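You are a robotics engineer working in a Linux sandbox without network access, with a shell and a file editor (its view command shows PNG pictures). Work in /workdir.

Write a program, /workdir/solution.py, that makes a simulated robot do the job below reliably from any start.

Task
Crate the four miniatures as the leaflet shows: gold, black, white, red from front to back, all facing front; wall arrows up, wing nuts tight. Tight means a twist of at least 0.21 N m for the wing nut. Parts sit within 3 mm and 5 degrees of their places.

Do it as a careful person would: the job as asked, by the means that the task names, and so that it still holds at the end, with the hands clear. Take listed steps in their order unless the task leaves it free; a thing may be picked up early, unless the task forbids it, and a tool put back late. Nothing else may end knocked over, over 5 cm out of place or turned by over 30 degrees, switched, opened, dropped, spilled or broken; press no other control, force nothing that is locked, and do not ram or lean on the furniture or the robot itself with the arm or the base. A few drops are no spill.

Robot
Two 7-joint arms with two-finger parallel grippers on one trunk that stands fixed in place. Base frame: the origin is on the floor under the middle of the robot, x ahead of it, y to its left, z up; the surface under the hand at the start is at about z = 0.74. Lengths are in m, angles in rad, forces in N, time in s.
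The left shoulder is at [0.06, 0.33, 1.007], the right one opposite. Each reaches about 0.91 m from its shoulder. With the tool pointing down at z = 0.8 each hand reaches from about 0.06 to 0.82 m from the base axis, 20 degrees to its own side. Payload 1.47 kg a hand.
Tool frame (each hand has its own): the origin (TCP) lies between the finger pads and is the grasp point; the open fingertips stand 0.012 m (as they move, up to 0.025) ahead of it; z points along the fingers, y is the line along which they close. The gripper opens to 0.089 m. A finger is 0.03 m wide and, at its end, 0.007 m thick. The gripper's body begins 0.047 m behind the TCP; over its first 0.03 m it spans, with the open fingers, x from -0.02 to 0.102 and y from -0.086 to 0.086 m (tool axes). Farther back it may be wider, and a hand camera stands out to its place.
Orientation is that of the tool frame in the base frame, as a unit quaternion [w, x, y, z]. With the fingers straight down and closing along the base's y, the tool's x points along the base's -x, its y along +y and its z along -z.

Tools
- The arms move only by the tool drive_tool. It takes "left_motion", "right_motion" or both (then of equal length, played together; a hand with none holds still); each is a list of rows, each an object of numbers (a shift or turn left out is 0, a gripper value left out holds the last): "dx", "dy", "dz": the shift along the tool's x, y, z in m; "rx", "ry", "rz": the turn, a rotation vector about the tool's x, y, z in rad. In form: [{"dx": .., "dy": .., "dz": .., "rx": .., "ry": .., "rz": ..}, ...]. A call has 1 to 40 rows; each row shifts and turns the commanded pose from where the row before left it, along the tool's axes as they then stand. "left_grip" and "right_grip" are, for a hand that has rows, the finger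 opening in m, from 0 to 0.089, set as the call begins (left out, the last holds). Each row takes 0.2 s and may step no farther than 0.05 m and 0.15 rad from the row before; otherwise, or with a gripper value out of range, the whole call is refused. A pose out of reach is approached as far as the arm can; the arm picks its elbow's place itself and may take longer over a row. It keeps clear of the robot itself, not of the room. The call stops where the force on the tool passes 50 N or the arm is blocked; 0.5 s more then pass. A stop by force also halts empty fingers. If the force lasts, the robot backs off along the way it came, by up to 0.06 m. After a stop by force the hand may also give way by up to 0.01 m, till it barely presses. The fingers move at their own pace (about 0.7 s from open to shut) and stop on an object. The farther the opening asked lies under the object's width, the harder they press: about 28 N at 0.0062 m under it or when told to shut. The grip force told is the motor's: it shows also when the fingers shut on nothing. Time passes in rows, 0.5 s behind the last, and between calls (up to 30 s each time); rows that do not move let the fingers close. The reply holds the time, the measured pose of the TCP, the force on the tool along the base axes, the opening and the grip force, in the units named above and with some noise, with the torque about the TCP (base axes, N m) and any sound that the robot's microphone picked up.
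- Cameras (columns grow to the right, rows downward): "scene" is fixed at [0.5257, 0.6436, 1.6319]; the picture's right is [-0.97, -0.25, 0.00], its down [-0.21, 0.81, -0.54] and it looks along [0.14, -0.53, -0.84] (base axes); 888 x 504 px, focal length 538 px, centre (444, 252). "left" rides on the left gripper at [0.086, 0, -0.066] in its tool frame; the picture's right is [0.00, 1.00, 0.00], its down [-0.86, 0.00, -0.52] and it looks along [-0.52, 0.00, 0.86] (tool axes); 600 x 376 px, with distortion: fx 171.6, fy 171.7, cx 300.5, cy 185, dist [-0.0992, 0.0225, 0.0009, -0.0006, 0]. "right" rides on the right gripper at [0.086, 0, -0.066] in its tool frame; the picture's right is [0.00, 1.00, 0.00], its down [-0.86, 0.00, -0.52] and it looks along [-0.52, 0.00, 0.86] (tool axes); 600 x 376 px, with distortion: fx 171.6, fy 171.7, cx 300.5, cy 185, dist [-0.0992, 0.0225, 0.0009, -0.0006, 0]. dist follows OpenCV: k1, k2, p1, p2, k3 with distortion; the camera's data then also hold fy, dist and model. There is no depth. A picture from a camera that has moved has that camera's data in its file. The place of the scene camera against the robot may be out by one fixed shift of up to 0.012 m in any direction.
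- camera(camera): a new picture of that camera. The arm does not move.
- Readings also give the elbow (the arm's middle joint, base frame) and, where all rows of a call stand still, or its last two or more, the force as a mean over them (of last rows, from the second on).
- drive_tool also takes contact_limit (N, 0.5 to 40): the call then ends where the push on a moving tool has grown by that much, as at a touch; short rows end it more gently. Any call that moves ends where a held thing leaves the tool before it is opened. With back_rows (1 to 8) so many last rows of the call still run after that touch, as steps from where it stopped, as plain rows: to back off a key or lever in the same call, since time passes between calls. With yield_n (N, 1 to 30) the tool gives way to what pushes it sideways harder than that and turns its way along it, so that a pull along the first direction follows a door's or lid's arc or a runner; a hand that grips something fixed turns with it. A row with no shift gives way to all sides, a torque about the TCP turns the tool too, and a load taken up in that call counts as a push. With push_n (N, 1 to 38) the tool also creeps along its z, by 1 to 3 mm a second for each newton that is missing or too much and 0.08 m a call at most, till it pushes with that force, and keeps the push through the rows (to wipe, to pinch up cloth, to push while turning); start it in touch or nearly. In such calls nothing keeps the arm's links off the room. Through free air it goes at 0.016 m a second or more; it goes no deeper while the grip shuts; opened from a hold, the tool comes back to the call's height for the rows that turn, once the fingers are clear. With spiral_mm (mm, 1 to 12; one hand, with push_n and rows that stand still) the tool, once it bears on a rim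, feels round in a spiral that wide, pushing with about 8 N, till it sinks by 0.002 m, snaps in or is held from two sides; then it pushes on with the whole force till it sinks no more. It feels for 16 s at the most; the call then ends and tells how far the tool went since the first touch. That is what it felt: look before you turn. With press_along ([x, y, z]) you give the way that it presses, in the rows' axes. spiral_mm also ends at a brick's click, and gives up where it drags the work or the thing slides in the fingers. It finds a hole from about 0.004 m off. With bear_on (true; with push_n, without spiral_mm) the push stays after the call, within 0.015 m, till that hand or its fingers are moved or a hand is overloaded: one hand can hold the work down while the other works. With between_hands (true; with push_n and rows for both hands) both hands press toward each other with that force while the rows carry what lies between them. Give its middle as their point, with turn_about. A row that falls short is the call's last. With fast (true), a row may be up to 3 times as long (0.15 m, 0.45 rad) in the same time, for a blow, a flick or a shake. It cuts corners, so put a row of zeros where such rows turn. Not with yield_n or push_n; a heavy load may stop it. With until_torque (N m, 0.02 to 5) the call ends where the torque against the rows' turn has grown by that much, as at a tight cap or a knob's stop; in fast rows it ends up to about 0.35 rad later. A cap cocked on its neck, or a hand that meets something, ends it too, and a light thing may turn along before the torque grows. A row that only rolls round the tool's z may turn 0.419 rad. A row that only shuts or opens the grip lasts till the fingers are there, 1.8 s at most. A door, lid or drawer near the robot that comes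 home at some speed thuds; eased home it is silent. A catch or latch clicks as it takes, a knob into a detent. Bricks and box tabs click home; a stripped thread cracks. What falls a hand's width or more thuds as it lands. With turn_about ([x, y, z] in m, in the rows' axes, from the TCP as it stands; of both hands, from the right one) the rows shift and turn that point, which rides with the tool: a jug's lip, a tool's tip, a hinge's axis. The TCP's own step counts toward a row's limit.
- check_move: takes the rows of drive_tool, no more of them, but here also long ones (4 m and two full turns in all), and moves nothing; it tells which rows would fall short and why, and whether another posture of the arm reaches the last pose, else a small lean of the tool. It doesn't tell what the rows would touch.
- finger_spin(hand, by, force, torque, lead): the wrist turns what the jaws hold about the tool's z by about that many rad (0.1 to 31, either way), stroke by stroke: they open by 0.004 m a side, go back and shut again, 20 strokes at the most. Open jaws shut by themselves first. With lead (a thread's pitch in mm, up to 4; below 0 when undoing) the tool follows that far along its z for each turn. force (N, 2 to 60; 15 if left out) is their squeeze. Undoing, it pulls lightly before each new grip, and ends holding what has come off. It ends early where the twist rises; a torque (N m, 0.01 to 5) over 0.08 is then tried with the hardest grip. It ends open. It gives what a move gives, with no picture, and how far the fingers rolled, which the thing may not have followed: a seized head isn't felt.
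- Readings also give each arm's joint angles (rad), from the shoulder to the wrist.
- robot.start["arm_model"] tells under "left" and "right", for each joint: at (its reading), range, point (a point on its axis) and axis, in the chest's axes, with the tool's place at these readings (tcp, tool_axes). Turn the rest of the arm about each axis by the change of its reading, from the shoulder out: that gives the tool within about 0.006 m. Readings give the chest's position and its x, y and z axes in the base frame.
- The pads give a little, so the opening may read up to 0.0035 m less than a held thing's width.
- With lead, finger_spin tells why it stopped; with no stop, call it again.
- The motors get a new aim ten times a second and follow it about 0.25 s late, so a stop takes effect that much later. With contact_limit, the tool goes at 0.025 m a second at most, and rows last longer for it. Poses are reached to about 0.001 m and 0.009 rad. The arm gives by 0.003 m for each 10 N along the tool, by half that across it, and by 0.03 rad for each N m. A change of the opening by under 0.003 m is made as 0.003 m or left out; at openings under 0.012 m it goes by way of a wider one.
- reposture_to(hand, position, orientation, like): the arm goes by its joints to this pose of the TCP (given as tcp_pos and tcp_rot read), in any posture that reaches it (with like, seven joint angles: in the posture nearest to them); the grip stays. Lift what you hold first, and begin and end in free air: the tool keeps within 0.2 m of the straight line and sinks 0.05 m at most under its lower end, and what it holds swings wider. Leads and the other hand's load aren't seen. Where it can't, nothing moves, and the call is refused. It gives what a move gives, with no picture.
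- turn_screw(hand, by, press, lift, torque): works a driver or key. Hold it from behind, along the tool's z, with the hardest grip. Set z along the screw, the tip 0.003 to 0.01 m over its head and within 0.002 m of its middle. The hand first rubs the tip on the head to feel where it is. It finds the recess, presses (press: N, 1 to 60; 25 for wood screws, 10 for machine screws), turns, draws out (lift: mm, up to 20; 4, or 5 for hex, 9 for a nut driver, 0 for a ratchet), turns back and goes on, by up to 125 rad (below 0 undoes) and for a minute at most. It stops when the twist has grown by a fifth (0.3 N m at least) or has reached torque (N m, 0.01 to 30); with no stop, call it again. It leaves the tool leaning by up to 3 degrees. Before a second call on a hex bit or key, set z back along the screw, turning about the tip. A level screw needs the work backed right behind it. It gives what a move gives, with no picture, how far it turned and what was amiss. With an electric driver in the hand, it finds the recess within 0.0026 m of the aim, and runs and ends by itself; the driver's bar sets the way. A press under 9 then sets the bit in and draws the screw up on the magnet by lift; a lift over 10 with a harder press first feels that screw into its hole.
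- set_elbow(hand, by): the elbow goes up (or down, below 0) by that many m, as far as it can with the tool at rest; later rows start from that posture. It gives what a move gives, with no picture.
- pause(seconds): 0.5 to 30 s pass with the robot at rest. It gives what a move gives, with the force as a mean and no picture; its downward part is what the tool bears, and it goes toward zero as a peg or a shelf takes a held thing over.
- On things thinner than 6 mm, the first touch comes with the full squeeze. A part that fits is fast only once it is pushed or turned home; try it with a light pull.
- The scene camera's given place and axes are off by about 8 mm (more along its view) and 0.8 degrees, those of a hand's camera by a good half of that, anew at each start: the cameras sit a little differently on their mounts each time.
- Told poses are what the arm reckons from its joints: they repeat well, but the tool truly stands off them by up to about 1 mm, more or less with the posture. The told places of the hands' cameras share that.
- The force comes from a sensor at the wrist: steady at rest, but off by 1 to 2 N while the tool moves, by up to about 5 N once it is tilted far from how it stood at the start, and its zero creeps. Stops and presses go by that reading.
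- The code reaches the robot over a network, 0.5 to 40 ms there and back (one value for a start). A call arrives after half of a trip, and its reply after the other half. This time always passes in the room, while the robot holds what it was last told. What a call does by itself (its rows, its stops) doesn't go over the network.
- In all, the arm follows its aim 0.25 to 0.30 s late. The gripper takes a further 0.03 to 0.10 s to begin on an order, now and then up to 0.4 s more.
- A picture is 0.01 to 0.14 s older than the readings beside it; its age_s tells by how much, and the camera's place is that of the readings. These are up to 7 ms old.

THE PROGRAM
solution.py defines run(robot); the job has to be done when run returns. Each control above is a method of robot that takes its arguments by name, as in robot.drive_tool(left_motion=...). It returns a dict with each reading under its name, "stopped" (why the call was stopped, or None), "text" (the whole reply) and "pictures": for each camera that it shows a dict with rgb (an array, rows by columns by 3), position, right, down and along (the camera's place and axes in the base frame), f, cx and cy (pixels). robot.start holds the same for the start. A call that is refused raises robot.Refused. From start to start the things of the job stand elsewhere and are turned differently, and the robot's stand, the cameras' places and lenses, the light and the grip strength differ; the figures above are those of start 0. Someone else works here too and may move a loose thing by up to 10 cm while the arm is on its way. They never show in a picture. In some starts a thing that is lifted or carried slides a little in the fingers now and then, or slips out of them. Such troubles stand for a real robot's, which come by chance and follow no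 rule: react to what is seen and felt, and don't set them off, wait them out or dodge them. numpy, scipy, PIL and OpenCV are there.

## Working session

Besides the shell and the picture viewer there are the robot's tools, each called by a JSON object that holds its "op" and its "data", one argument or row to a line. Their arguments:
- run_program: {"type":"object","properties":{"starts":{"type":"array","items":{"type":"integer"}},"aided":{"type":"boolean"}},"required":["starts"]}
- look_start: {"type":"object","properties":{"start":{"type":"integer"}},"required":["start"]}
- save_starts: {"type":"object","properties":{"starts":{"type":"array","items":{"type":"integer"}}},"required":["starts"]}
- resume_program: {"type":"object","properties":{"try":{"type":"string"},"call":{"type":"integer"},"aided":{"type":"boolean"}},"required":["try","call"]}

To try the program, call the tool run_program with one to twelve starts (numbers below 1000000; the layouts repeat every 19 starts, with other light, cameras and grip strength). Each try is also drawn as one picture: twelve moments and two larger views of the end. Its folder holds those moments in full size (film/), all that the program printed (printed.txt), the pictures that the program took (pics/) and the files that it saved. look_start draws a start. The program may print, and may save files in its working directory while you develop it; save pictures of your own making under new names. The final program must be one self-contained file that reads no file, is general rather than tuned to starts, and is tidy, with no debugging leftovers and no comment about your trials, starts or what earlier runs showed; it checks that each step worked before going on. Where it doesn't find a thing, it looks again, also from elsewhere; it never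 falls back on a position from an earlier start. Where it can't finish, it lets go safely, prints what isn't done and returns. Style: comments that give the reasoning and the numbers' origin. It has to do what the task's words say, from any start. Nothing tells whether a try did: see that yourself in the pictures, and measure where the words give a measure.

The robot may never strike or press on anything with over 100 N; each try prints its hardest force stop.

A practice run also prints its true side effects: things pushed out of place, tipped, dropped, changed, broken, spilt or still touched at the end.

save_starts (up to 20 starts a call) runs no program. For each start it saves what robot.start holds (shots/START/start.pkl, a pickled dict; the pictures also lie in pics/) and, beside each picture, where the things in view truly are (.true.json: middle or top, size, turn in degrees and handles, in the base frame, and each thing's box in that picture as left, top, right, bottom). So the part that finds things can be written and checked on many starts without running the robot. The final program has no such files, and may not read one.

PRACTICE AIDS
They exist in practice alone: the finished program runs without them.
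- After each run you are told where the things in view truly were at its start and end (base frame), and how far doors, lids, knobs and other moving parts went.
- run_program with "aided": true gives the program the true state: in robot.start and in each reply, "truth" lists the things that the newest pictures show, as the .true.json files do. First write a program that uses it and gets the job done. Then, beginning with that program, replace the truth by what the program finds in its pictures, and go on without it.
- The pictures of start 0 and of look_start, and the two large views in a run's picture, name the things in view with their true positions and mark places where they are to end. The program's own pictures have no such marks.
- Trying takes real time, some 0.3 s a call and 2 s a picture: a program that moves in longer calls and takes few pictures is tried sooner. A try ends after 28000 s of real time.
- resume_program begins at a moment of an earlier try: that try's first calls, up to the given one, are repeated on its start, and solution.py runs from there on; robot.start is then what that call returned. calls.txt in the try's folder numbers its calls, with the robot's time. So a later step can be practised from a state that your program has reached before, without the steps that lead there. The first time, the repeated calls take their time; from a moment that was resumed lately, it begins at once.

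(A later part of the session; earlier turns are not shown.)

```bash
cd /workdir && cat src/70_job.py src/65_leaflet.py
```

```text
# ------------------------------------------------------------------ the cell: moving about and looking

class Lost(Exception):
    """A part is gone for good, so the job can't be finished."""


def missing(part):
    """The trouble of a part that isn't where it was thought to be.  Unless it is packed, it has to be sought."""
    part.lost = part.seat is None
    return Trouble(f"the {part.kind} is not where it should be")


LOOSE_PARTS = {"lid": 1, "blue comb": 2, "black comb": 2, "batten": 2, "nut": 4}
# How far fits may move a camera's mount, and the board or the crate; both stand level.
MOUNT_SLACK = (0.005, 0.005, 0.005, 0.01, 0.01, 0.01)
LEVEL = (0.004, 0.004, 0.003, 0.002, 0.002, 0.02)
# How far they may move the crate between two looks, and the camera of an arm that looks on,
# which truly stands up to 1 mm off its readings.
NUDGED = (0.003, 0.003, 0.001, 0.002, 0.002, 0.02)
ASKEW = (0.001, 0.001, 0.001, 0.004, 0.004, 0.004)
NUT_SCORE = 0.18        # nuts score 0.2 to 0.7, marks on the bench under 0.15


def note(*a): pass


class Cell:
    """The arms, and what they have found on the bench."""

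    def __init__(self, robot):
        self.robot = robot
        self.arms = self.left, self.right = [Arm(robot, hand) for hand in ("left", "right")]
        self.room = Room(self.arms)
        self.things = self.room.things
        self.board = self.crate = self.edges = None

    def parts(self, kind, placed=False):
        return [t for t in self.things if t.kind == kind and (t.seat is not None) == placed]

    def arrange(self, things=(), poses=()):
        """Gives things these poses; what is packed goes along with the crate."""
        for thing, pose in zip(things, poses):
            thing.pose = pose
        for part in self.things:
            if part.seat is not None:
                part.pose = self.crate.pose @ part.seat

    def swing(self, arm, angles):
        """Takes an arm to a posture past the other one as it stands.  False if it didn't get there."""
        carried = [(gripper_shape(arm.opening), np.eye(4))] + ([(arm.held.shape, arm.held.pose)] if arm.held else [])
        route = self.room.route(arm, arm.angles, angles, carried, arm.other.hull(arm.other.angles))
        if not route:
            return False
        arrived = all(map(arm.swing, route))
        arm.parked = arrived and angles is arm.park
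        return arrived

    def go(self, arm, angles):
        """Takes an arm to a posture, with the other one parked."""
        arm.retreat()
        if angles is not arm.park and not arm.other.parked:
            self.go(arm.other, arm.other.park)
        for _ in range(3):
            if self.swing(arm, angles):
                return
            note('go failed', arm.hand, arm.angles, angles, arm.reply['stopped'])
            arm.parked = False
            arm.move(shift(z=0.04) @ arm.pose, contact_limit=10)
        raise Trouble(f"the {arm.hand} arm found no way")

    def look_at(self, arm, point, distance, yaw):
        """A list with one picture of a point, or with none if the arm can't look there."""
        angles = self.room.camera_posture(arm, np.array(point), distance, yaw * DEG)
        if angles is None:
            return []
        self.go(arm, angles)
        return [arm.look()]

    def scan(self, arm, spots, distance):
        """Pictures of (x, y, yaw) spots on the board."""
        return [view for x, y, yaw in spots
                for view in self.look_at(arm, apply(self.board.pose, (x, y, 0)), distance, yaw)]

    def place_board(self, views):
        pose = find_board(views, 0.74 + BOARD_THICK * MM)
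        if pose is not None:
            self.board = Thing("board", pose)
            for arm in self.arms:
                arm.mount.colour = mat_colour([v for v in views if v.hand == arm.hand], self.board)
            self.edges = bench_edges(views, self.board)
            self.room.furnish(self.board, *self.edges)
        return pose is not None

    def others(self, part):
        return [t for t in self.things if t is not part and t.hand is None]

    def chart(self, views, cell, around=None, but=None):
        """A chart of the bench, or of 0.25 m of it round a point; what is known on it, and where something can lie."""
        xs, ys = (self.edges[0] - 0.05, 0.27), (self.edges[1], 0.47)
        if around is not None:
            xs, ys = (np.clip(np.add(at, (-0.25, 0.25)), *limits)
                      for at, limits in zip(apply(inverse(self.board.pose), around), (xs, ys)))
        known = [t for t in self.others(but) if t is not self.board]
        chart = Chart(self.board.pose, xs, ys, cell, views, known)
        return chart, known, (chart.xs[:, None] > self.edges[0] + 0.005) & (chart.xs[:, None] < 0.2) & (chart.ys > self.edges[1] + 0.02)

    def find(self, kind, views, count, around=None, but=None):
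        """Up to that many parts of a kind that lie on the board or the bench and are not known yet."""
        chart, known, allowed = self.chart(views, 2 * MM if kind == "nut" else 3 * MM, around, but)
        if kind == "nut":
            return [nut for score, nut in search_nuts(chart, self.board, known, allowed, count)[:count] if score > NUT_SCORE]
        return search(kind, chart, self.board, known + [self.board], allowed, count)

    def survey(self):
        """Finds the board, calibrates the cameras on it and on the crate, and finds all parts.
        Returns the pictures."""
        views = [arm.view(self.robot.start["pictures"][arm.hand]) for arm in self.arms]
        if not self.place_board(views):
            for arm in self.arms:
                arm.swing(arm.park)
                views.append(arm.look())
            if not self.place_board(views):
                raise Trouble("the board is not in sight")
        # Until the parts are known, all over the board counts as taken up to the studs' height.
        self.things.append(Thing("fixture", self.board.pose, Shape([box((-200, 200), (-500, 430), (0, 140), drawn=False)])))
        views += self.scan(self.right, [(0, -0.25, 0)], 0.42) + self.scan(self.left, [(0, 0.25, 0)], 0.42)
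        self.place_board(views)
        racked = [Thing(kind, pose) for kind in ("miniature", "wall") for pose in rack_places(kind, self.board)]
        self.things[:] = [self.board] + racked
        self.crate = self.spot_crate(views)
        self.things.append(self.crate)
        views += self.scan(self.left, [(0.05, 0.27, 0), (-0.05, 0.27, 0), (-0.15, 0.27, 0)], 0.32)
        middle = apply(self.crate.pose, (0, 0, 0.06))
        for arm, yaws in ((self.left, (70, 0, -100)), (self.right, (100, 0, -70))):
            views += [view for yaw in yaws for view in self.look_at(arm, middle - (0.04, 0, 0), 0.26, yaw)]
        self.calibrate(views[2:])
        views += self.scan(self.right, [(-0.09, -0.16, 0), (0.08, -0.2, 20), (0.06, -0.4, 20), (-0.09, -0.4, 0)], 0.28)
        self.sort_racks(racked, views[2:])
        self.find_loose(views[2:], LOOSE_PARTS)
        return views[2:]

    def spot_crate(self, views):
        """The crate's floor is a wooden square like the lid, but lies nearer the board's middle."""
        chart, _, allowed = self.chart(views, 4 * MM)
        wood, shown = chart.draw(lambda view: [likeness(view, "wood", "bench")], FLOOR * MM)
        (score, place), = chart.rectangles(wood, 1 - wood, shown, (0.176, 0.176), np.arange(-20, 21, 4) * DEG,
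                                           (np.abs(chart.xs[:, None]) < 0.1) & (np.abs(chart.ys) < 0.12), 1)
        note('crate', score, as_six(inverse(self.board.pose) @ place) * 1000)
        if score < 0.15:
            raise Trouble("the crate is not in sight")
        return Thing("crate", place)

    def calibrate(self, views):
        """The mounts are up to 20 mm off.  Crate and board bring them close; only then are the fingers,
        which lie so near that they shift by many pixels, found where the model has them."""
        free = {self.crate: LEVEL, self.board: LEVEL, **{arm.mount: MOUNT_SLACK for arm in self.arms}}
        known, before, tries = [self.crate, self.board], [thing.pose for thing in free], []
        # Colour places the crate only within 20 mm.  A true fit finds over 0.65 of its edges, a false one under 0.5.
        for x, y in ((0, 0), (15, 0), (-15, 0), (0, 15), (0, -15), (30, 0), (-30, 0)):
            self.arrange(free, [before[0] @ shift(x * MM, y * MM)] + before[1:])
            for targets, reaches in ((known, (14, 9, 5, 3)), (known + [v.gripper for v in views], (8, 5, 3, 2))):
                support = fit(views, targets, free, self.things, reaches)
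            note('calibrated', x, y, np.round([s[0] for s in support[:4]], 2))
            tries.append((min(support[0][0], support[1][0]), [thing.pose for thing in free]))
            if tries[-1][0] > 0.62:
                break
        support, poses = max(tries, key=lambda t: t[0])
        if support < 0.5:
            raise Trouble("the cameras could not be calibrated")
        self.arrange(free, poses)
        self.edges = bench_edges(views, self.board)
        self.room.furnish(self.board, *self.edges)

    def sort_racks(self, racked, views):
        """Measures what stands in the racks, and tells the miniatures' colours and which way each part faces."""
        places = [pose for kind in ("miniature", "wall") for pose in rack_places(kind, self.board)]
        for part, part.pose in zip(racked, places):
            support = fit(nearest_views(views, part.middle, 4), [part], {part: slack_at_rest(part)}, self.things)[0][0]
            note(part.kind, round(support, 2))
        if not name_frames(self.parts("miniature"), views, self.things):
            raise Trouble("the miniatures are not in sight")
        for part in racked:
            views = self.inspect(part, views, 0.05)
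            part.stray = not rests_plainly(part, self.board)

    def inspect(self, plate, views, enough):
        """Tells which way round a plate is.  While the pictures show too little, it looks at each face
        in turn.  Returns all pictures."""
        for side in (1, -1, None):
            if orient(plate, views, self.others(plate)) > enough or side is None:
                return views
            normal = plate.pose[:3, 1] * (1, 1, 0) * np.sign(plate.pose[0, 1])
            views = views + self.look_at(self.nearer_arm(plate.middle), plate.middle + 0.13 * side * normal - (0.03, 0, 0), 0.2, 0)

    def find_loose(self, views, counts):
        """Finds the parts that lie about; for any that are missing, it looks again from elsewhere."""
        for spots in ([], [(-0.14, -0.05, 40), (-0.14, -0.3, -40), (0.1, -0.3, 50), (0, -0.48, -30)], [(-0.14, 0.15, 0), (0, 0.3, 40)]):
            for x, y, yaw in spots:
                views = views + self.scan(self.right if y < 0 else self.left, [(x, y, yaw)], 0.25)
            missing = {kind: count - sum(t.kind == kind for t in self.things) for kind, count in counts.items()}
            for kind, count in missing.items():
                found = self.find(kind, views, count) if count else []
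                self.things += found
                missing[kind] -= len(found)
            note('missing', missing)
            if not any(missing.values()):
                return

    def refine(self, views, rise):
        """Fits all parts and both mounts together, on a board that has been felt to lie this much higher."""
        for thing in self.things:
            thing.pose = shift(z=rise) @ thing.pose
        for arm in self.arms:
            arm.mount.pose = shift(z=-rise) @ arm.mount.pose
        self.board.pose = flat(*self.board.pose[:3, 3], yaw_of(self.board.pose))
        bed(self.crate, self.board)
        parts = [t for t in self.things if t.kind in GRIPS and t.kind != "nut"]
        free = {t: slack_at_rest(t, overhangs(t, self.board)) for t in parts}
        free.update({t: np.multiply(LEVEL, (1, 1, 0, 0, 0, 1)) for t in (self.crate, self.board)})
        free.update({arm.mount: MOUNT_SLACK for arm in self.arms})
        fit(views, parts + [self.crate, self.board], free, self.things, (4, 3, 2, 2))
        for thing in parts:
            bed(thing, self.board)
        self.room.furnish(self.board, *self.edges)
        note('refined', [as_six(inverse(TOLD_MOUNT) @ a.mount.pose) * 1000 for a in self.arms])

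    def free_spots(self, part, room, zones=()):
        """Upright poses on the mat, this far clear of all else and outside the zones; first those that both arms reach easily."""
        racks = Thing("racks", self.board.pose, Shape([box((-140, 140), (140, 400), (0, 20), drawn=False)]))
        others = [t for t in self.things if t not in (part, self.board) and t.hand is None] + [racks]
        spots = [self.board.pose @ flat(x * MM, y * MM, 0, yaw * DEG)
                 for x in range(-140, 141, 20) for y in range(-400, 141, 10) for yaw in (0, 90)[:1 + (part.kind != "nut")]]
        # A nut needs room for a slanting hand; long parts are laid close by the crate, to leave that room.
        beside = 0.22 if part.kind == "nut" else 0.1
        spots.sort(key=lambda spot: np.hypot((spot[0, 3] - 0.44) / 2, spot[1, 3] - self.crate.pose[1, 3] + beside))
        given = []
        for spot in spots:
            skin = apply(spot, part.shape.skin)
            if ((np.abs(apply(inverse(self.board.pose), skin)[:, :2]) / MM < MAT).all()
                    and all(np.abs(spot - earlier).max() > 0.025 for earlier in given)
                    and all(t.distance(skin) > room for t in others) and all(zone.distance(skin) > 0 for zone in zones)):
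                given.append(spot)
                yield spot

    def nearer_arm(self, point):
        return self.left if point[1] > 0.05 else self.right

    def ground(self, point):
        """What a nut at this point lies on: the board, or in its stead the top of the packed lid.
        Returns that, and the things that stand out over it."""
        for lid in self.parts("lid", True):
            top = lid.pose @ shift(z=LID_THICK * MM)
            if point[2] > top[2, 3]:
                over = [(t, [s for s in t.shape.solids if apply(t.pose, s.corners)[:, 2].max() > top[2, 3] + 3 * MM])
                        for t in self.things if t.seat is not None or t is self.crate]
                return Thing("board", top), [Thing(t.kind, t.pose, Shape(solids)) for t, solids in over if solids]
        return self.board, self.others(self.board)

    def look_closer(self, nut):
        """From 0.15 m a pixel is 1 mm, which a nut needs."""
        arm, (ground, things) = self.nearer_arm(nut.middle), self.ground(nut.middle)
        views = [view for yaw in (0, 70, -70) for view in self.look_at(arm, nut.middle, 0.15, yaw)]
        score, found = settle_nut(shift(*nut.middle), views, ground, [t for t in things if t is not nut]) if views else (1, nut)
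        note('   closer %.2f' % score, nut.middle * 1000, '->', found.middle * 1000, 'x', found.pose[:3, 0], 'z', found.pose[:3, 2], [v.n for v in views])
        if score < NUT_SCORE:
            raise missing(nut)
        nut.pose, nut.vague = found.pose, False
        bed(nut, ground)

    def shell(self):
        """The crate, and the parts on top that hide most of it from above once it is shut."""
        return [self.crate] + self.parts("lid", True) + self.parts("batten", True)

    def follow_crate(self, views, but=None):
        """Measures the crate anew.  A true fit finds 0.65 to 0.85 of its edges, a false one under 0.6."""
        bed(self.crate, self.board)
        free = {self.crate: NUDGED, **{v.mount: ASKEW for v in views if v.watched}}
        before = [thing.pose for thing in free]
        best, poses = 0.5, before
        for yaw, reaches in [(0, (5, 3, 2))] + [(yaw, (14, 9, 5, 3, 2)) for yaw in (0, 3, -3, 6, -6)]:
            self.arrange(free, [before[0] @ turn(z=yaw * DEG)] + before[1:])
            supports, counts = np.transpose(fit(views, [t for t in self.shell() if t is not but], free, self.things, reaches))
            if counts.sum() > 100 and np.average(supports, weights=counts) > best + 0.01:
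                best, poses = np.average(supports, weights=counts), [thing.pose for thing in free]
            if best > 0.65 or counts.sum() <= 100:
                break
        self.arrange(free, poses)
        note('   crate', '%.2f %d' % (best, counts.sum()), yaw, as_six(inverse(before[0]) @ self.crate.pose) * 1000, 'views', [v.n for v in views])

    def spot_nut(self, nut, views, place):
        """The pose of a nut near a place, or None: on the board or the bench, on the lid, or slipped over a stud."""
        chart, known, allowed = self.chart(views, 2 * MM, place, nut)
        found = search_nuts(chart, self.board, known, allowed, 1)
        lid, things = self.ground(self.crate.middle + (0, 0, 0.1))
        if lid is not self.board:
            chart = Chart(lid.pose, (-0.09, 0.09), (-0.09, 0.09), 2 * MM, views, things)
            found += search_nuts(chart, lid, things, (np.abs(chart.grid[..., :2]) < 0.083).all(-1), 1)
            for (x, y), yaw in itertools.product(CORNERS, range(0, 180, 20)):
                guess = Thing("nut", self.crate.pose @ seat_at(STUD * x, STUD * y, NUT_SEAT + LET_GO["nut"], yaw))
                if np.linalg.norm((guess.middle - place)[:2]) < 0.01:
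                    (support, count), = fit(views, [guess], {guess: (0.0005, 0.0005, 0.002, 0.02, 0.02, 0.2)}, known, (3, 2, 2))
                    found.append((support * (support > 0.55 and count > 100), guess))
        score, found = max(found, key=lambda f: f[0], default=(0, None))
        note('   nut %.2f' % score)
        return found.pose if score > NUT_SCORE else None

    def spot(self, part, views, place, fell):
        """The pose of a larger part near a place, or None.  Most drop straight down, or back into a rack."""
        guesses = [fell, part.pose] + [seat for seat in (self.crate.pose @ s.seat for s in LEAFLET if s.kind == part.kind)
                                       if np.linalg.norm((seat - fell)[:2, 3]) < 0.015]
        if part.kind in LOOSE_PARTS:
            guesses += [found.pose for found in self.find(part.kind, views, 1, place, part)]
        else:
            guesses += [rack @ shift(x) for rack in rack_places(part.kind, self.board) for x in (-0.012, 0, 0.012)
                        if np.linalg.norm((rack - fell)[:2, 3]) < 0.05]
        return locate(part.kind, views, self.others(part), place, guesses)

    def seek(self, part):
        """Finds a part that has fallen or been moved: round its last place, or else anywhere on the bench."""
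        fell = part.pose
        part.pose = shift(z=self.board.pose[2, 3] - part.extent[0][2]) @ fell
        places = apply(self.board.pose, [(x, y, 0) for x, y in ((-0.08, -0.35), (0.05, -0.15), (-0.15, 0), (0.05, 0.15), (0, 0.35))])
        for place in [part.middle] + sorted(places, key=lambda place: np.linalg.norm(place - part.middle)):
            # Five pictures from all sides; over the crate they are taken from higher up.
            over_crate = np.abs(place - self.crate.middle)[:2].max() < 0.14
            point = np.r_[place[:2], self.board.pose[2, 3] + (0.12 if over_crate else 0.0 if part.kind == "nut" else 0.05)]
            views = [view for x, y, yaw in ((-0.03, 0, 0), (0.05, 0.12, -20), (-0.14, 0.1, -20), (-0.14, -0.1, 20), (0.05, -0.12, 20))
                     for view in self.look_at(self.nearer_arm(place), point + (x, y, 0), 0.25, yaw)]
            if len(views) > 1:
                self.follow_crate(views)
                pose = self.spot_nut(part, views, place) if part.kind == "nut" else self.spot(part, views, place, fell)
                note('SOUGHT', part.kind, place * 1000, None if pose is None else (pose[:3, 3] * 1000, pose[2, :3]), [v.n for v in views])
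                if pose is not None:
                    break
        else:
            raise Lost(f"a {part.kind} can't be found")
        part.pose, part.lost, part.vague = pose, False, part.kind == "nut"
        if part.kind not in LOOSE_PARTS:
            part.pose = min(likenesses(part.kind, pose), key=lambda like: gap(fell, like)[1])
            # Lying, it shows only one face; standing, it has to show its sun or its arrows.
            self.inspect(part, views, 0.1 if abs(pose[2, 1]) < 0.5 else -1)
        if part.kind == "nut":
            part.stray = part.extent[0][2] > self.ground(part.middle)[0].pose[2, 3] + 0.01
            part.vague = not part.stray
        else:
            part.stray = not rests_plainly(part, self.board)
            if not part.stray and part.kind in LOOSE_PARTS:
                bed(part, self.board)
        note('   stray', part.stray)


# ------------------------------------------------------------------ the leaflet

def seat_at(x, y, z, yaw=0):
    return flat(x * MM, y * MM, z * MM, yaw * DEG)


NUT_SEAT = POST_TOP + LID_THICK + BATTEN_THICK
Step = collections.namedtuple("Step", "kind colour seat")
# The leaflet's steps; the front is the robot's side.  The nuts go on crosswise.
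LEAFLET = ([Step("black comb", None, seat_at(0, CHANNEL * side, FLOOR)) for side in (1, -1)]
           + [Step("miniature", colour, seat_at(x, 0, FLOOR + COMB_BACK, -90))
              for colour, x in zip(("red", "white", "black", "gold"), SLOTS[::-1])]
           + [Step("blue comb", None, seat_at(0, CHANNEL * side, FLOOR + 2 * COMB_BACK + FRAME_HEIGHT - 24))
              for side in (1, -1)]
           + [Step("wall", None, seat_at(GROOVE * x, GROOVE * y, FLOOR, 90 * x))
              for x, y in ((-1, 0), (1, 0), (0, -1), (0, 1))]
           + [Step("lid", None, seat_at(0, 0, POST_TOP))]
           + [Step("batten", None, seat_at(0, STUD * side, POST_TOP + LID_THICK)) for side in (1, -1)]
           + [Step("nut", None, seat_at(STUD * x, STUD * y, NUT_SEAT)) for x, y in ((-1, -1), (1, 1), (-1, 1), (1, -1))])
# How far over their seats (mm) two kinds of part are let go.  A wall slides home in its grooves;
# any lower, the opening finger would shove the miniatures.  A nut slips down to where its thread takes.
LET_GO = collections.defaultdict(float, wall=9.0, nut=6.0)
# How far over its seat each kind of part first meets what guides it, in mm.
ENTRY = {"black comb": 5, "miniature": 16, "blue comb": 14, "wall": POST_TOP - FLOOR,
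         "lid": STUD_TOP - POST_TOP, "batten": STUD_TOP - POST_TOP - LID_THICK,
         "nut": STUD_TOP - NUT_SEAT}
```

```bash
cd /workdir && cat src/60_plan.py
```

```text
# ------------------------------------------------------------------ planning

# The tool in the part's frame; the shut jaws may stand closer than the width by the give.  A part that has
# to be scooped up is first raised in stages: each is the tool's pose and opening, in the frame in which it lay.
Hold = collections.namedtuple("Hold", "pose width give cost stages", defaults=[()])
# From a grasp up into free air; back is the direction in which the fingers come off the part.
Way = collections.namedtuple("Way", "poses angles opening cost back")
Move = collections.namedtuple("Move", "arm hold source lift goal target")

# Where the fingers take each kind of part, in mm: its width, the heights of the fingertips over
# its underside, and the places along it; best first.  Tips stay 1.5 mm or more over what it rests on.
GRIPS = {
    "black comb": (26, (9, 13), (0, 32, -32)),
    "blue comb": (26, (16.5,), (0, 32, -32)),
    "miniature": (13, (72, 78), (0, 25, -25)),
    "wall": (5, (95,), (0, 25, -25)),
    "lid": (20, (8,), (0, 20, -20)),
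    "batten": (18, (2.5,), (0, 30, -30, 62, -62)),
    "nut": (2.5, (NUT_BODY + 2, NUT_BODY + 3.5), (0,)),
}
# Set on its edge and tipped by this many degrees, a long part falls onto its next side: that is about 10 more
# than brings its middle over the edge, and leaves the lower finger clear of the mat.
TIPPED = {"black comb": 55, "blue comb": 56, "batten": 45}
PINCH = 20.0        # holds that cost this much leave it open how the part sits in the fingers
FINGER = 15.0       # half a finger's width, mm


def hold_at(rest, tips, yaw, lean, width, give, cost):
    """The hold on a part that lies in this pose, with the middle of the fingertips' edge at this point (mm)."""
    tool = pointing_down(np.array(tips) * MM, yaw, lean * DEG) @ shift(z=-tip_reach(width * MM))
    return Hold(inverse(rest) @ tool, width * MM, give * MM, cost)


@functools.lru_cache(maxsize=None)
def holds(kind):
    """The ways to hold a part, best first.  A lean along the part brings far and near places into reach."""
    width, heights, places = GRIPS[kind]
    found, give = [], 14 if "comb" in kind else 2       # foam gives by about 9 mm
    for yaw, lean, height, along in itertools.product((0, np.pi), range(-40, 70, 10), heights, places):
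        # With a lean, one corner of the tip is the lowest; it keeps that height.
        if kind != "nut" or lean == 0:
            found.append(hold_at(np.eye(4), (along, 0, height + FINGER * abs(np.sin(lean * DEG))), yaw, lean, width, give,
                                 (lean / 20) ** 2 + abs(along) / 12 + heights.index(height) - lean / 400))
    if kind == "nut":
        # Lying, with only its wing tips in the pads' corners, it can be stood up.
        rest = resting(kind, 90)[0]
        found += [hold_at(rest, (0, -17, 1.5), yaw * DEG, 0, 32, give, 6) for yaw in (90, -90)]
        # Where the board's edge or a neighbour forbids that, any pinch will do to lay it elsewhere.
        # Leaning, the hand comes within 25 mm of the crate's side.
        for pose, yaw, (aside, lean) in itertools.product((rest, np.eye(4)), np.arange(12) * np.pi / 6,
                                                          ((0, 0), (6, 0), (-6, 0), (11, 0), (-11, 0), (-8, -25), (-4, -18))):
            tips = (aside * np.cos(yaw), aside * np.sin(yaw), 1.5 - FINGER * np.sin(lean * DEG))
            found.append(hold_at(pose, tips, yaw, lean, 32, 30, PINCH + abs(aside) / 6 - lean / 10 + abs(np.cos(yaw)) + abs(np.sin(2 * yaw))))
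    elif kind in TIPPED:
        # On its side or upside down, a long part is taken by its top, 7 to 9 mm deep.
        for roll, yaw, lean, along in itertools.product(RESTS[kind][1:], (0, np.pi), (0, 20, -20, 40), (0, 32, -32)):
            rest, (_, width, height) = resting(kind, roll)
            tips = 0.63 * height / MM + FINGER * abs(np.sin(lean * DEG)) / 2
            found.append(hold_at(rest, (along, 0, tips), yaw, lean, width / MM, give, 6 + (lean / 20) ** 2 + abs(along) / 12))
    return sorted(found, key=lambda hold: hold.cost)


def standing(kind, quarters):
    """A plate's pose as it stands on one of its edges, turned by so many quarter turns in its own plane."""
    middle, size = bulk(kind)
    return shift(z=size[2 * (1 - quarters % 2)] / 2) @ turn(y=quarters * np.pi / 2) @ shift(*-middle)


def scoop_stages(kind, quarters, hold, side, slant, reach):
    """One finger slants down past the edge of a lying plate, by this reach, and raises that edge about the opposite
    one until the plate lies along its pad.  Only then does it slide deeper, and the other finger close in by steps."""
    rest, (_, size) = standing(kind, quarters), bulk(kind)
    edge, pivot = shift(0, side * hold.width / 2, size[2 * (1 - quarters % 2)]), shift(0, side * hold.width / 2, 0)
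    tool, stages = rest @ hold.pose, []
    # In the final hold the tips' deeper corner lies this much farther over the edge.
    deeper = edge[2, 3] - apply(tool, (0, 0, tip_reach(hold.width)))[2] + FINGER * MM * abs(tool[2, 0]) - reach
    wide = (hold.width + reach * np.sin(slant)) / np.cos(slant) + 10 * MM
    # For each stage: the share of the slant that the plate is raised by, the finger's distance from it, and the opening.
    steps = [(0, 1.5 * MM, wide)] + [(share, -MM, wide) for share in (0, 0.25, 0.5, 0.75, 1)]
    steps += [(1.0, 0, opening) for opening in np.arange(wide, hold.width + 8 * MM, -0.01)] + [(1.0, 0, hold.width)]
    for share, apart, opening in steps:
        opened = shift(0, side * (apart - (opening - hold.width) / 2), deeper * (apart != 0)) @ tool @ shift(
            z=tip_reach(hold.width) - tip_reach(opening))
        stages.append((inverse(rest) @ pivot @ turn(x=side * slant * share) @ inverse(pivot)
                       @ edge @ turn(x=side * slant * (1 - share)) @ inverse(edge) @ opened, opening))
    return stages


@functools.lru_cache(maxsize=None)
def plate_holds(kind):
    """Holds all round a miniature or a wall that has fallen, best first."""
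    width, size, found = GRIPS[kind][0], bulk(kind)[1] / MM, []
    for quarters, yaw, lean, share in itertools.product(range(4), (0, np.pi), (0, 20, -20, 40, -40, 60, -60), (0, 0.5, -0.5, 1, -1)):
        length, height = size[[2, 0] if quarters % 2 else [0, 2]]
        for depth in (18, 11):
            tips = (share * (length / 2 - FINGER), 0, height - depth + FINGER * abs(np.sin(lean * DEG)) * (depth > 15))
            hold = hold_at(standing(kind, quarters), tips, yaw, lean, width, 2, (lean / 30) ** 2 + abs(share) + (18 - depth) / 5)
            found.append(hold)
            for side, slant, reach in itertools.product(SIDES, (32, 40, 48), (17, 13, 9, 6.5)) if depth > 15 and abs(lean) < 30 else ():
                found.append(hold._replace(cost=hold.cost + slant / 30 + abs(lean) / 10 + 50 / reach,
                                           stages=scoop_stages(kind, quarters, hold, side, slant * DEG, reach * MM)))
    return sorted(found, key=lambda hold: hold.cost)


class Room:
    """What is known to stand where, and ways for the arms through it."""

    ROOMY = 0.025       # kept on swings, whose exact path the robot chooses
    CLOSE = 0.0008      # kept by the fingers on straight moves

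    def __init__(self, arms):
        self.arms, self.things, self.fixtures = arms, [], []
        self.failures = []      # tool poses at which a grasp has failed
        arms[0].other, arms[1].other = arms[::-1]

    def furnish(self, board, front, right):
        """The bench, the wall on its right, the shelves (from 1.45 m) and the leaflet.  That stands anywhere
        behind the board and leans back by more than 30 degrees, so a wedge along the board is kept free."""
        back, top = MAT[0] + BOARD_RIM + 5, (1.45 - board.pose[2, 3]) / MM
        solids = (box((front / MM, 900), (-900, 900), (-60, -BOARD_THICK), drawn=False),
                  box((-1200, 900), (right / MM - 100, right / MM), (-300, 900), drawn=False),
                  box((-900, 900), (-900, 900), (top, top + 100), drawn=False),
                  slab(((back, -BOARD_THICK), (back + 190, 300), (900, 300), (900, -BOARD_THICK)), (-300, 700), drawn=False))
        self.fixtures = [Thing("fixture", board.pose, Shape([solid])) for solid in solids]

    def near(self, low, high, skip):
        """The standing things whose bounds reach into a box."""
        return [t for t in self.things + self.fixtures if t.hand is None and t not in skip
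                and (t.extent[0] < high).all() and (t.extent[1] > low).all()]

    def clearance(self, movers, skip=(), far=ROOMY):
        """How near the (shape, pose) pairs come to anything, up to far."""
        for shape, pose in movers:
            skin = apply(pose, shape.skin)
            for thing in self.near(skin.min(0) - far, skin.max(0) + far, skip):
                far = min(far, thing.shape.clearance(apply(inverse(thing.pose), skin), far).min(),
                          shape.clearance(apply(inverse(pose) @ thing.pose, thing.shape.skin), far).min())
                if far <= 0:
                    return far
        return far

    def link_clearance(self, arm, angles, theirs):
        """How near an arm's links come to the room and to the balls round the other arm."""
        balls, least = arm.linkage.bulges(angles), self.ROOMY
        for thing in self.near(balls[:, :3].min(0) - 0.1, balls[:, :3].max(0) + 0.1, ()):
            least = min(least, (thing.shape.clearance(apply(inverse(thing.pose), balls[:, :3])) - balls[:, 3]).min())
        mine = arm.hull(angles)
        return min(least, (np.linalg.norm(mine[:, None, :3] - theirs[:, :3], axis=2) - mine[:, 3:] - theirs[:, 3]).min())

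    def posture(self, arm, tool, near=None):
        """Joint angles for a tool pose with the links clear and the other arm parked, or None.
        Folded back farther than 1.2 rad at the shoulder, the robot refuses to swing."""
        angles = arm.linkage.solve(tool, near)
        clear = angles is not None and angles[1] > -1.2 and self.link_clearance(arm, angles, arm.other.parked_hull) > 0.012
        return angles if clear else None

    def way(self, arm, part, tool, carried, openings, slide_in):
        """The way by which a hand comes to this pose, with the first of the openings that fits, or None.
        carried is the part's pose on the tool on the way back, if it is to come along.  The hand comes
        straight down, or slides in along itself for the last 40 mm."""
        angles = self.posture(arm, tool)
        if angles is None:
            return None
        back = -tool[:3, 2] if slide_in else np.array([0, 0, 1.0])
        for cost, opening in enumerate(openings):
            gripper = gripper_shape(opening)
            if all(self.clearance([(gripper, shift(*z * back) @ tool)], [part], 0.003) > self.CLOSE for z in (0, 0.015)):
                break
        else:
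            return None
        # Better an arm on its own side, with the wrist's roll far from its stops, and a pose that hasn't failed.
        cost = 0.4 * cost + 15 * max(-tool[1, 3] * arm.side - 0.12, 0) + 0.3 * max(abs(angles[6]) - 2.4, 0)
        cost += 3 * sum(np.abs((tool - failed)[:3] * (1, 1, 1, 20)).max() < 0.25 for failed in self.failures)
        if part.kind == "nut" and tool[2, 3] > 0.85:        # on its stud, it will be turned clockwise
            cost += max(-arm.linkage.wrist_up * angles[6], 0)
        poses, free, inward = [tool], None, unit((arm.linkage.shoulder - tool[:3, 3]) * (1, 1, 0))
        while len(poses) < 20:
            # Straight up while that is in reach; then, once the part is free, up and toward the shoulder.
            up = 0.02 * (back if len(poses) < 3 else np.array([0, 0, 1.0]))
            for aside, step in enumerate([up, 0.02 * inward + (0, 0, 0.01)][:1 + (up[2] == 0.02)]):
                tool = shift(*step) @ poses[-1]
                movers = [(gripper, tool)] + ([] if carried is None else [(part.shape, tool @ carried)])
                higher = self.posture(arm, tool, angles)
                if higher is not None and self.clearance(movers[:1 + aside], [part], 0.005) > (0.004 if aside else self.CLOSE):
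                    cost += 0.15 * aside
                    break
            else:
                return free
            poses, angles = poses + [tool], higher
            if tool[2, 3] - poses[0][2, 3] > 0.075 and self.clearance(movers, [part]) >= self.ROOMY:
                free = Way(poses, angles, opening, cost, back)
                low = np.vstack([apply(at, shape.corners) for shape, at in movers]).min(0)
                if not self.near(np.r_[tool[:2, 3] - 0.13, low[2] - self.ROOMY], tool[:3, 3] + 0.13, [part] + self.fixtures):
                    break
        return free

    def way_to(self, arm, part, pose, hold):
        """The way by which an arm lifts a part from this pose (or brings it there), or None."""
        # Under 12 mm the fingers would go by way of a wider opening.
        openings = np.maximum(hold.width + np.array([0.014, 0.009, 0.005]), 0.013)
        tool = pose @ hold.pose
        return self.way(arm, part, tool, inverse(hold.pose), openings, abs(tool[2, 1]) > 0.3 and pose is part.pose)

    def ways_from(self, arm, part, pose, hold):
        """The way down to a part and the way up with it, or None.  They differ if it is scooped up."""
        if not hold.stages:
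            way = self.way_to(arm, part, pose, hold)
            return way and (way, way)
        (first, opening), (last, _) = hold.stages[0], hold.stages[-1]
        source = self.way(arm, part, pose @ first, None, [opening], True)
        for tool, opening in hold.stages[1:] if source else ():
            if self.posture(arm, pose @ tool) is None or self.clearance([(gripper_shape(opening), pose @ tool)], [part], 0.003) < self.CLOSE:
                return None
        raised = pose @ last @ inverse(hold.pose)
        if source and self.clearance([(part.shape, shift(z=0.02) @ raised)], [part], 0.003) > 0:
            lift = self.way(arm, part, pose @ last, inverse(hold.pose), [hold.width], False)
            return lift and (source, lift)
        return None

    def best_move(self, part, pose, goals, choices=None):
        """The cheapest way for one arm to take a part from this pose to one of the goals, or None."""
        best, least = None, np.inf
        for hold in choices or [hold for hold in holds(part.kind) if hold.cost < PINCH]:
            if hold.cost >= least:
                break
            for arm in self.arms:
                reached = [goal for goal in goals if arm.linkage.may_reach(goal @ hold.pose)]
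                tool = pose @ (hold.stages[0][0] if hold.stages else hold.pose)
                ways = reached and arm.linkage.may_reach(tool) and self.ways_from(arm, part, pose, hold)
                for goal in reached if ways else ():
                    target = self.way_to(arm, part, goal, hold)
                    if target:
                        move = Move(arm, hold, *ways, goal, target)
                        cost = hold.cost + move.source.cost + target.cost + 0.1 * np.abs(move.lift.angles - target.angles).max()
                        if cost < least and self.joins(part, move):
                            best, least = move, cost
                        if len(goals) > 4:
                            break
            least -= 0.05 if best else 0        # a fair move ends the search soon
        return best

    def joins(self, part, move):
        """Whether there are routes to the one way, and with the part from there to the other."""
        arm, empty = move.arm, [(gripper_shape(move.source.opening), np.eye(4))]
        loaded = empty + [(part.shape, inverse(move.hold.pose))]
        return (self.route(arm, arm.park, move.source.angles, empty, arm.other.parked_hull)
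                and self.route(arm, move.lift.angles, move.target.angles, loaded, arm.other.parked_hull, [part]))

    def route(self, arm, start, goal, carried, theirs, skip=()):
        """Postures that lead from start to goal with room all round, or None.  carried lists the
        (shape, pose) pairs on the tool.  Raising the shoulder gives the detours."""
        def room(angles):
            tool = arm.linkage.forward(angles)[0]
            return min(self.clearance([(shape, tool @ pose) for shape, pose in carried], skip),
                       self.link_clearance(arm, angles, theirs) + 0.008)

        def free(a, b):
            count = int(np.abs((b - a) * (12, 12, 8, 10, 6, 6, 4)).max()) + 1
            return all(room(a + (b - a) * (k + 1) / count) > needed for k in range(count))

        needed, raised = min(0.018, 0.8 * room(start), 0.8 * room(goal)), -np.eye(7)[1]
        options = [[]] + [vias for up in (0.15, -0.1, 0.3, 0.5) for vias in (
            [(start + goal) / 2 + up * raised], [start + up * raised], [goal + up * raised],
            [start + up * raised, goal + up * raised])] + [[arm.park], [start + 0.3 * raised, arm.park, goal + 0.3 * raised]]
        for vias in options:
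            if all(via[1] > -1.25 for via in vias) and all(map(free, [start] + vias, vias + [goal])):
                return vias + [goal]
        return None

    def camera_posture(self, arm, point, distance, yaw):
        """A posture from which the camera looks down at a point, about as asked; or None."""
        for farther, aside, lean in itertools.product((1, 1.15, 1.35), (0, 25, -25, 55, -55), (20, 5, 35, -10, 50)):
            tool = pointing_down((0, 0, 0), yaw + aside * DEG, lean * DEG)
            camera = tool @ TOLD_MOUNT
            tool[:3, 3] = point - camera[:3, 3] - farther * distance * camera[:3, 2]
            angles = self.posture(arm, tool)
            # Close by its own shoulder the arm can't swing on.
            if angles is not None and abs(angles[0]) < 1.5 and self.clearance([(gripper_shape(arm.opening), tool)]) >= self.ROOMY:
                return angles
        return None

    def watch_postures(self, arm, point, theirs):
        """Postures, nearest first, from which the camera sees a point from the front corner on the arm's own
        side.  The hand stands upright enough to fit in there; the point lies toward the wide picture's side."""
        for distance, bearing, mirror in itertools.product((0.17, 0.2, 0.24, 0.28, 0.33), (50, 65, 35, 80), SIDES):
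            yaw = np.pi - arm.side * bearing * DEG
            away = turn(z=yaw)[:3, 0]
            tool = turn(*30 * DEG * np.cross((0, 0, 1), away)) @ pointing_down((0, 0, 0), yaw + mirror * np.pi / 2, 20 * DEG)
            tool[:3, 3] = point + distance * (away + (0, 0, 0.55)) - (tool @ TOLD_MOUNT)[:3, 3]
            angles = self.posture(arm, tool)
            if (angles is not None and self.link_clearance(arm, angles, theirs) > 0.02
                    and self.clearance([(gripper_shape(arm.opening), tool)]) >= self.ROOMY):
                yield angles
```

```bash
cd /workdir && cat src/40_arm.py; cat src/x18.py src/x15.py src/x_dev.py; cat sh.sh tr.sh
```

```text
# ------------------------------------------------------------------ the arms

# The hand camera's place on the tool as the robot tells it; calibration corrects it.
TOLD_MOUNT = shift(0.0864, 0, -0.066) @ turn(-0.426, -0.4256, 1.528)
OPEN = 0.089
EMPTY = 0.0012      # jaws that stand closer than this hold nothing
ROW_KEYS = ("dx", "dy", "dz", "rx", "ry", "rz")


class Trouble(Exception):
    """A step did not work out."""


def pointing_down(point, yaw, lean=0.0):
    """A tool pose with the camera on the side that yaw names; lean lifts that side."""
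    return flat(*point, yaw) @ turn(x=np.pi) @ turn(y=lean)


def between(a, b, share):
    """The pose that far along the straight way from a to b."""
    pose = a @ turn(*share * as_six(inverse(a) @ b)[3:])
    pose[:3, 3] = a[:3, 3] + share * (b[:3, 3] - a[:3, 3])
    return pose


class Linkage:
    """An arm's joints, from the robot's own arm model."""

    MOVING = [0, 1, 3, 4, 5, 6]     # the third joint stays at 0, which keeps the elbow upright
    STRAIGHTEST = 0.65              # the elbow is straight at 0.4 rad, and stiff to steer near it

    def __init__(self, start, hand):
        model, chest = start["arm_model"][hand], np.array(start["chest axes"]).T
        self.at, self.range = np.array(model["at"]), np.array(model["range"])
        self.points = np.array(model["point"]) @ chest.T + start["chest position"]
        self.axes = unit(np.array(model["axis"]) @ chest.T)
        self.tool = np.eye(4)
        self.tool[:3, :3] = Rotation.from_matrix(chest @ np.array(model["tool_axes"]).T).as_matrix()
        self.tool[:3, 3] = chest @ model["tcp"] + start["chest position"]
        self.shoulder = self.points[1]
        # The wrist lies behind the TCP and beside the tool's axis, at most a stretched arm from the shoulder.
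        wrist = apply(inverse(self.tool), self.points[5])
        self.behind, self.beside = wrist[2], np.hypot(*wrist[:2])
        self.stretch = np.linalg.norm(self.forward(self.STRAIGHTEST * np.eye(7)[3])[1][5] - self.shoulder)
        self.wrist_up = -np.sign(self.axes[6] @ self.tool[:3, 2])

    def forward(self, angles):
        """The tool's pose, and each joint's place and axis."""
        turned, moved = np.eye(3), np.zeros(3)
        points, axes = np.empty((7, 3)), np.empty((7, 3))
        for k, change in enumerate(angles - self.at):
            points[k], axes[k] = turned @ self.points[k] + moved, turned @ self.axes[k]
            turned = turned @ cv2.Rodrigues(self.axes[k] * change)[0]
            moved = points[k] - turned @ self.points[k]
        pose = np.eye(4)
        pose[:3, :3], pose[:3, 3] = turned @ self.tool[:3, :3], turned @ self.tool[:3, 3] + moved
        return pose, points, axes

    def bulges(self, angles):
        """Balls (middle, radius) that cover the links; the elbow's motor stands out by 0.125 m."""
        _, points, axes = self.forward(angles)
        balls = [np.r_[points[joint] + share * (points[joint + 1] - points[joint]) + side * aside * axes[axis], radius]
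                 for joint, share, axis, aside, radius in ((1, 0.0, 1, 0.03, 0.07), (1, 0.6, 1, 0.02, 0.06),
                                                           (3, 0.0, 3, 0.065, 0.06), (3, 0.35, 3, 0.05, 0.05),
                                                           (3, 0.7, 3, 0.01, 0.05), (5, 0.0, 5, 0.03, 0.052),
                                                           (5, 1.0, 5, 0.0, 0.045))
                 for side in SIDES]
        return np.array(balls + [np.r_[points[6] + up * axes[6] * self.wrist_up, 0.048] for up in (0.05, 0.1)])

    def may_reach(self, pose):
        """A quick test: the tool doesn't point upward, and the wrist is within the stretched arm's length."""
        x, y, z = apply(inverse(pose), self.shoulder)
        return pose[2, 2] < -0.3 and np.hypot(np.hypot(x, y) - self.beside, z - self.behind) < self.stretch

    def solve(self, pose, near=None):
        """The elbow-up joint angles for a pose, or None where it lies beyond safe reach."""
        if not self.may_reach(pose):
            return None
        if near is None:
            x, y, _ = pose[:3, 3] - 0.2 * pose[:3, 2] - self.shoulder
            bearing, sense = np.arctan2(y, x), np.sign(self.axes[0, 2])
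            roll = wrap(bearing - np.arctan2(pose[0, 1], -pose[1, 1]))
            angles = np.array([sense * bearing, 0.2, 0, 1.7, 0, 1.2, sense * roll])
        else:
            angles = near * [1, 1, 0, 1, 1, 1, 1]
        for _ in range(25):
            tool, points, axes = self.forward(angles)
            error = np.r_[pose[:3, 3] - tool[:3, 3], cv2.Rodrigues(pose[:3, :3] @ tool[:3, :3].T)[0].ravel()]
            if np.abs(error).max() < 2e-4:
                angles[6] = wrap(angles[6]) if near is None else angles[6]
                inside = (angles > self.range[:, 0] + 0.08) & (angles < self.range[:, 1] - 0.08)
                # A straight wrist (0 rad) would make its neighbours spin.
                return angles if inside.all() and angles[3] > self.STRAIGHTEST and angles[5] > 0.15 else None
            rates = np.c_[np.cross(axes, tool[:3, 3] - points), axes][self.MOVING].T
            step = rates.T @ np.linalg.solve(rates @ rates.T + 1e-5 * np.eye(6), error)
            angles[self.MOVING] += step * min(1, 0.4 / np.abs(step).max())
        return None


class Arm:
    """One arm with its gripper and camera."""

    def __init__(self, robot, hand):
        self.robot, self.hand, self.reply = robot, hand, robot.start
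        self.linkage = Linkage(robot.start, hand)
        self.mount = Thing("mount", TOLD_MOUNT)
        # The place told with a picture is the finer one; the plain readings lie up to 1 mm off it.
        self.offset = np.zeros(3)
        self.aim = self.pose
        self.held = self.other = None
        self.exit = []      # while the hand is down among the parts, the poses that lead back up
        # Parked, the hand stands high on its own side, out of the other's way.
        self.side = np.sign(self.linkage.shoulder[1])
        self.park = self.linkage.solve(pointing_down((0.38, 0.36 * self.side, 1.07), max(self.side, 0) * 40 * DEG))
        self.parked, self.parked_hull = False, self.hull(self.park)

    def hull(self, angles):
        """Balls (middle, radius) round the links, the gripper and what it holds."""
        hand = np.array([(0, 0, -0.03, 0.07), (0, 0, -0.11, 0.07), (0.08, 0, -0.08, 0.04)])
        if self.held:
            hand = np.vstack([hand, np.r_[self.held.middle, np.linalg.norm(np.diff(self.held.shape.bounds, axis=0)) / 2]])
        hand[:, :3] = apply(self.linkage.forward(angles)[0], hand[:, :3])
        return np.vstack([self.linkage.bulges(angles), hand])

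    def read(self, name):
        return np.array(self.reply[f"{self.hand}_{name}"], float)

    @property
    def pose(self):
        pose = shift(*self.read("tcp_pos") + self.offset)
        pose[:3, :3] = Rotation.from_quat(np.roll(self.read("tcp_rot"), -1)).as_matrix()
        return pose

    @property
    def angles(self):
        return self.read("joint angles")

    @property
    def opening(self):
        return float(self.read("grip_width"))

    def arrive(self, reply, goal):
        """Takes in a move's reply.  True if nothing stopped it."""
        self.reply = self.other.reply = reply
        distance, angle = gap(goal, self.pose)
        arrived = not reply["stopped"] and distance < 6 * MM and angle < 3 * DEG
        # Rows count from the last commanded pose, but after a stop from where the tool is.
        self.aim = goal if arrived else self.pose
        for arm in (self, self.other):
            if arm.held and (arm.opening < EMPTY or arm is self and "left the tool" in (reply["stopped"] or "")):
                part = arm.let_go()
                part.lost = True
                raise Trouble(f"the {part.kind} has left the fingers")
        return arrived

    def let_go(self):
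        """Notes that the held part is on its own, and returns it."""
        part, self.held = self.held, None
        part.pose, part.shape, part.hand = self.pose @ part.pose, SHAPES[part.kind], None
        return part

    def drive(self, poses, opening=None, **options):
        """Leads the tool through the poses, one a row.  True if nothing stopped it."""
        for first in range(0, len(poses), 40):
            piece = poses[first:first + 40]
            rows = [dict(zip(ROW_KEYS, as_six(inverse(a) @ b).tolist()))
                    for a, b in zip([self.aim] + piece, piece)]
            if opening is not None:
                options[f"{self.hand}_grip"] = float(np.clip(opening, 0, OPEN))
            if not self.arrive(self.robot.drive_tool(**{f"{self.hand}_motion": rows}, **options), piece[-1]):
                return False
        return True

    def move(self, *goals, step=0.025, **options):
        """Straight moves, ending with two still rows, which give a steady force reading."""
        poses = [self.aim]
        for goal in goals:
            start = poses[-1]
            distance, angle = gap(start, goal)
            count = int(max(distance / step, angle / 0.1)) + 1
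            poses += [between(start, goal, (k + 1) / count) for k in range(count)]
        return self.drive(poses[1:] + [poses[-1]] * 2, **options)

    def retreat(self):
        """Rises into free air alongside the way by which the hand came down."""
        passed = [pose for pose in self.exit if pose[2, 3] < self.aim[2, 3] + 5 * MM] or self.exit[:1]
        goals = [shift(*pose[:2, 3] - passed[-1][:2, 3], pose[2, 3] - self.aim[2, 3]) @ self.aim
                 for pose in self.exit[len(passed):]]
        self.exit = []
        if goals:
            self.move(*goals, step=0.015)

    def roll(self, angle, step=0.4, **options):
        """Turns the tool about its own z, clockwise as seen from the wrist."""
        count = int(abs(angle) / step) + 1
        poses = [self.aim @ turn(z=angle * (k + 1) / count) for k in range(count)]
        return self.drive(poses + [poses[-1]] * 2, **options)

    def centre(self, goal):
        """Brings the tool to a pose as exactly as it goes: the joints settle in steps of about 1 mm,
        but are read finely.  Returns the shift of the aim that this took."""
        extra = np.zeros(3)
        for _ in range(5):
            if not self.move(shift(*extra) @ goal):
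                break
            off = goal[:3, 3] - self.pose[:3, 3]
            if np.linalg.norm(off[:2]) < 0.3 * MM:
                break
            extra = (extra + 0.7 * off).clip(-1.5 * MM, 1.5 * MM)
        return shift(*extra)

    def swing(self, angles):
        """Goes to a posture by its joints.  Rows would let the elbow wander toward the room's wall."""
        goal = self.linkage.forward(angles)[0]
        quaternion = np.roll(Rotation.from_matrix(goal[:3, :3]).as_quat(), 1)
        self.parked = False
        try:
            return self.arrive(self.robot.reposture_to(hand=self.hand, position=(goal[:3, 3] - self.offset).tolist(),
                                                       orientation=quaternion.tolist(), like=angles.tolist()), goal)
        except self.robot.Refused as refusal:
            note('REFUSED', self.angles, angles, refusal)
            # A long swing may stray too far from the straight line for the robot's liking; its halves don't.
            halved = np.abs(angles - self.angles).max() > 0.5
            return halved and self.swing((self.angles + angles) / 2) and self.swing(angles)

    def grip(self, opening):
        self.drive([self.aim], opening)

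    def look(self):
        return self.view(self.robot.camera(camera=self.hand)["pictures"][self.hand])

    def view(self, picture):
        camera = shift(*picture["position"])
        axes = np.array([picture[k] for k in ("right", "down", "along")]).T
        camera[:3, :3] = Rotation.from_matrix(axes).as_matrix()
        tool = camera @ inverse(TOLD_MOUNT)
        change = tool[:3, 3] - self.pose[:3, 3]
        self.offset, self.aim = self.offset + change, shift(*change) @ self.aim
        return View(picture, self.hand, self.mount, tool, self.opening)
def run(robot):
    c=Packer(robot); note('CELL',c); restore(c,'/workdir/runs/025_start62/k1.pkl')
    mv=Arm.move
    def m(s,*a,**k):
        r=mv(s,*a,**k)
        if k.get('contact_limit')==12: note('      v',s.look().n,s.reply['stopped'])
        return r
    Arm.move=m
    try:
        for k in range(2):
            c.persist(lambda:0); note('SAVE','k%d'%k); s=[t for t in c.things if t.stray]
            if not s: break
            try: c.rescue(s[0])
            except Trouble as e: note('TROUBLE',e)
    except Exception: note(traceback.format_exc())
    note('SAVE','end')
_run=run
def run(robot):
    try: _run(robot)
    except Exception: note(traceback.format_exc()); save(_CELL[0],'end')

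# ---- dev only
import pickle,time,os,traceback
np.set_printoptions(precision=2,suppress=True,linewidth=200)
_T0=time.process_time(); _CELL=[None]; VIEWS=[]
def note(*a):
    if a[0]=='CELL': _CELL[0]=a[1]; return
    if a[0]=='SAVE': save(_CELL[0],a[1])
    c=_CELL[0]; t=max(x.reply['time'] for x in c.arms) if c else 0
    with open('log.txt','a') as f: print('%6.1f cpu%5.1f'%(t,time.process_time()-_T0),*a,file=f)
_view=Arm.view
def _v(self,picture):
    v=_view(self,picture); v.n=len(VIEWS); c=_CELL[0]
    e=dict(tag='',h=self.hand,rgb=v.rgb.astype(np.uint8),tool=v.tool,focal=v.focal,centre=v.centre,lens=v.lens,opening=self.opening,time=self.reply['time'])
    VIEWS.append(e); os.makedirs('views',exist_ok=True); pickle.dump(e,open('views/%03d.pkl'%v.n,'wb')); return v
Arm.view=_v
def state(c): return dict(things=[dict(kind=t.kind,pose=t.pose,hand=t.hand,colour=t.colour,seat=t.seat,vague=t.vague,stray=t.stray,lost=t.lost,tight=t.tight,step=None if t.step is None else [k for k,x in enumerate(LEAFLET) if x is t.step][0]) for t in c.things],mounts={a.hand:(a.mount.pose,a.mount.colour) for a in c.arms},edges=c.edges,offsets={a.hand:a.offset for a in c.arms},n=len(VIEWS))
def save(c,name): pickle.dump(state(c),open(name+'.pkl','wb'))
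def restore(c,path):
    s=pickle.load(open(path,'rb')); c.things[:]=[]
    for d in s['things']:
        t=Thing(d['kind'],d['pose']); t.hand,t.colour,t.seat=d['hand'],d['colour'],d['seat']; t.vague=d.get('vague',t.vague); t.stray,t.lost,t.tight=[d.get(k,False) for k in('stray','lost','tight')]; t.step=None if t.seat is None else min((x for x in LEAFLET if x.kind==t.kind),key=lambda x:np.linalg.norm((x.seat-t.seat)[:3,3])); c.things.append(t)
    c.board,c.crate=[[t for t in c.things if t.kind==k][0] for k in('board','crate')]
    c.edges=s['edges']; c.room.furnish(c.board,*c.edges)
    for a in c.arms:
        a.mount.pose,a.mount.colour=s['mounts'][a.hand]; a.offset=s['offsets'][a.hand]; a.aim=a.pose
        a.held=next((t for t in c.things if t.hand==a.hand),None)
#!/bin/bash
# sh.sh RUN REGEX [n] [width]
grep -v " try " runs/$1/log.txt | grep -E "$2" | sed 's/cpu *[0-9.]*//; s/array//g; s/np.float64//g; s/  */ /g; s/stopped in row/STOP/; s/: the force on.*//; s/\[ /[/g' | cut -c1-${4:-150} | head -${3:-40}
#!/bin/bash
# tr.sh PREFIX: troubles per run
for d in runs/$1*; do echo "== ${d#runs/} $(grep -o 'TOUCH.*' $d/log.txt | cut -c1-26)"; grep -E "TROUBLE|SOUGHT|FLIPPED|Error|go failed|HOME|NO ASIDE|fork blocked|feel \(np" $d/log.txt | sed 's/cpu *[0-9.]*//; s/array//g; s/np.float64//g; s/  */ /g; s/\[None, None\]//; s/\.[0-9]* / /g' | cut -c1-${3:-125} | head -${2:-8}; done
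```

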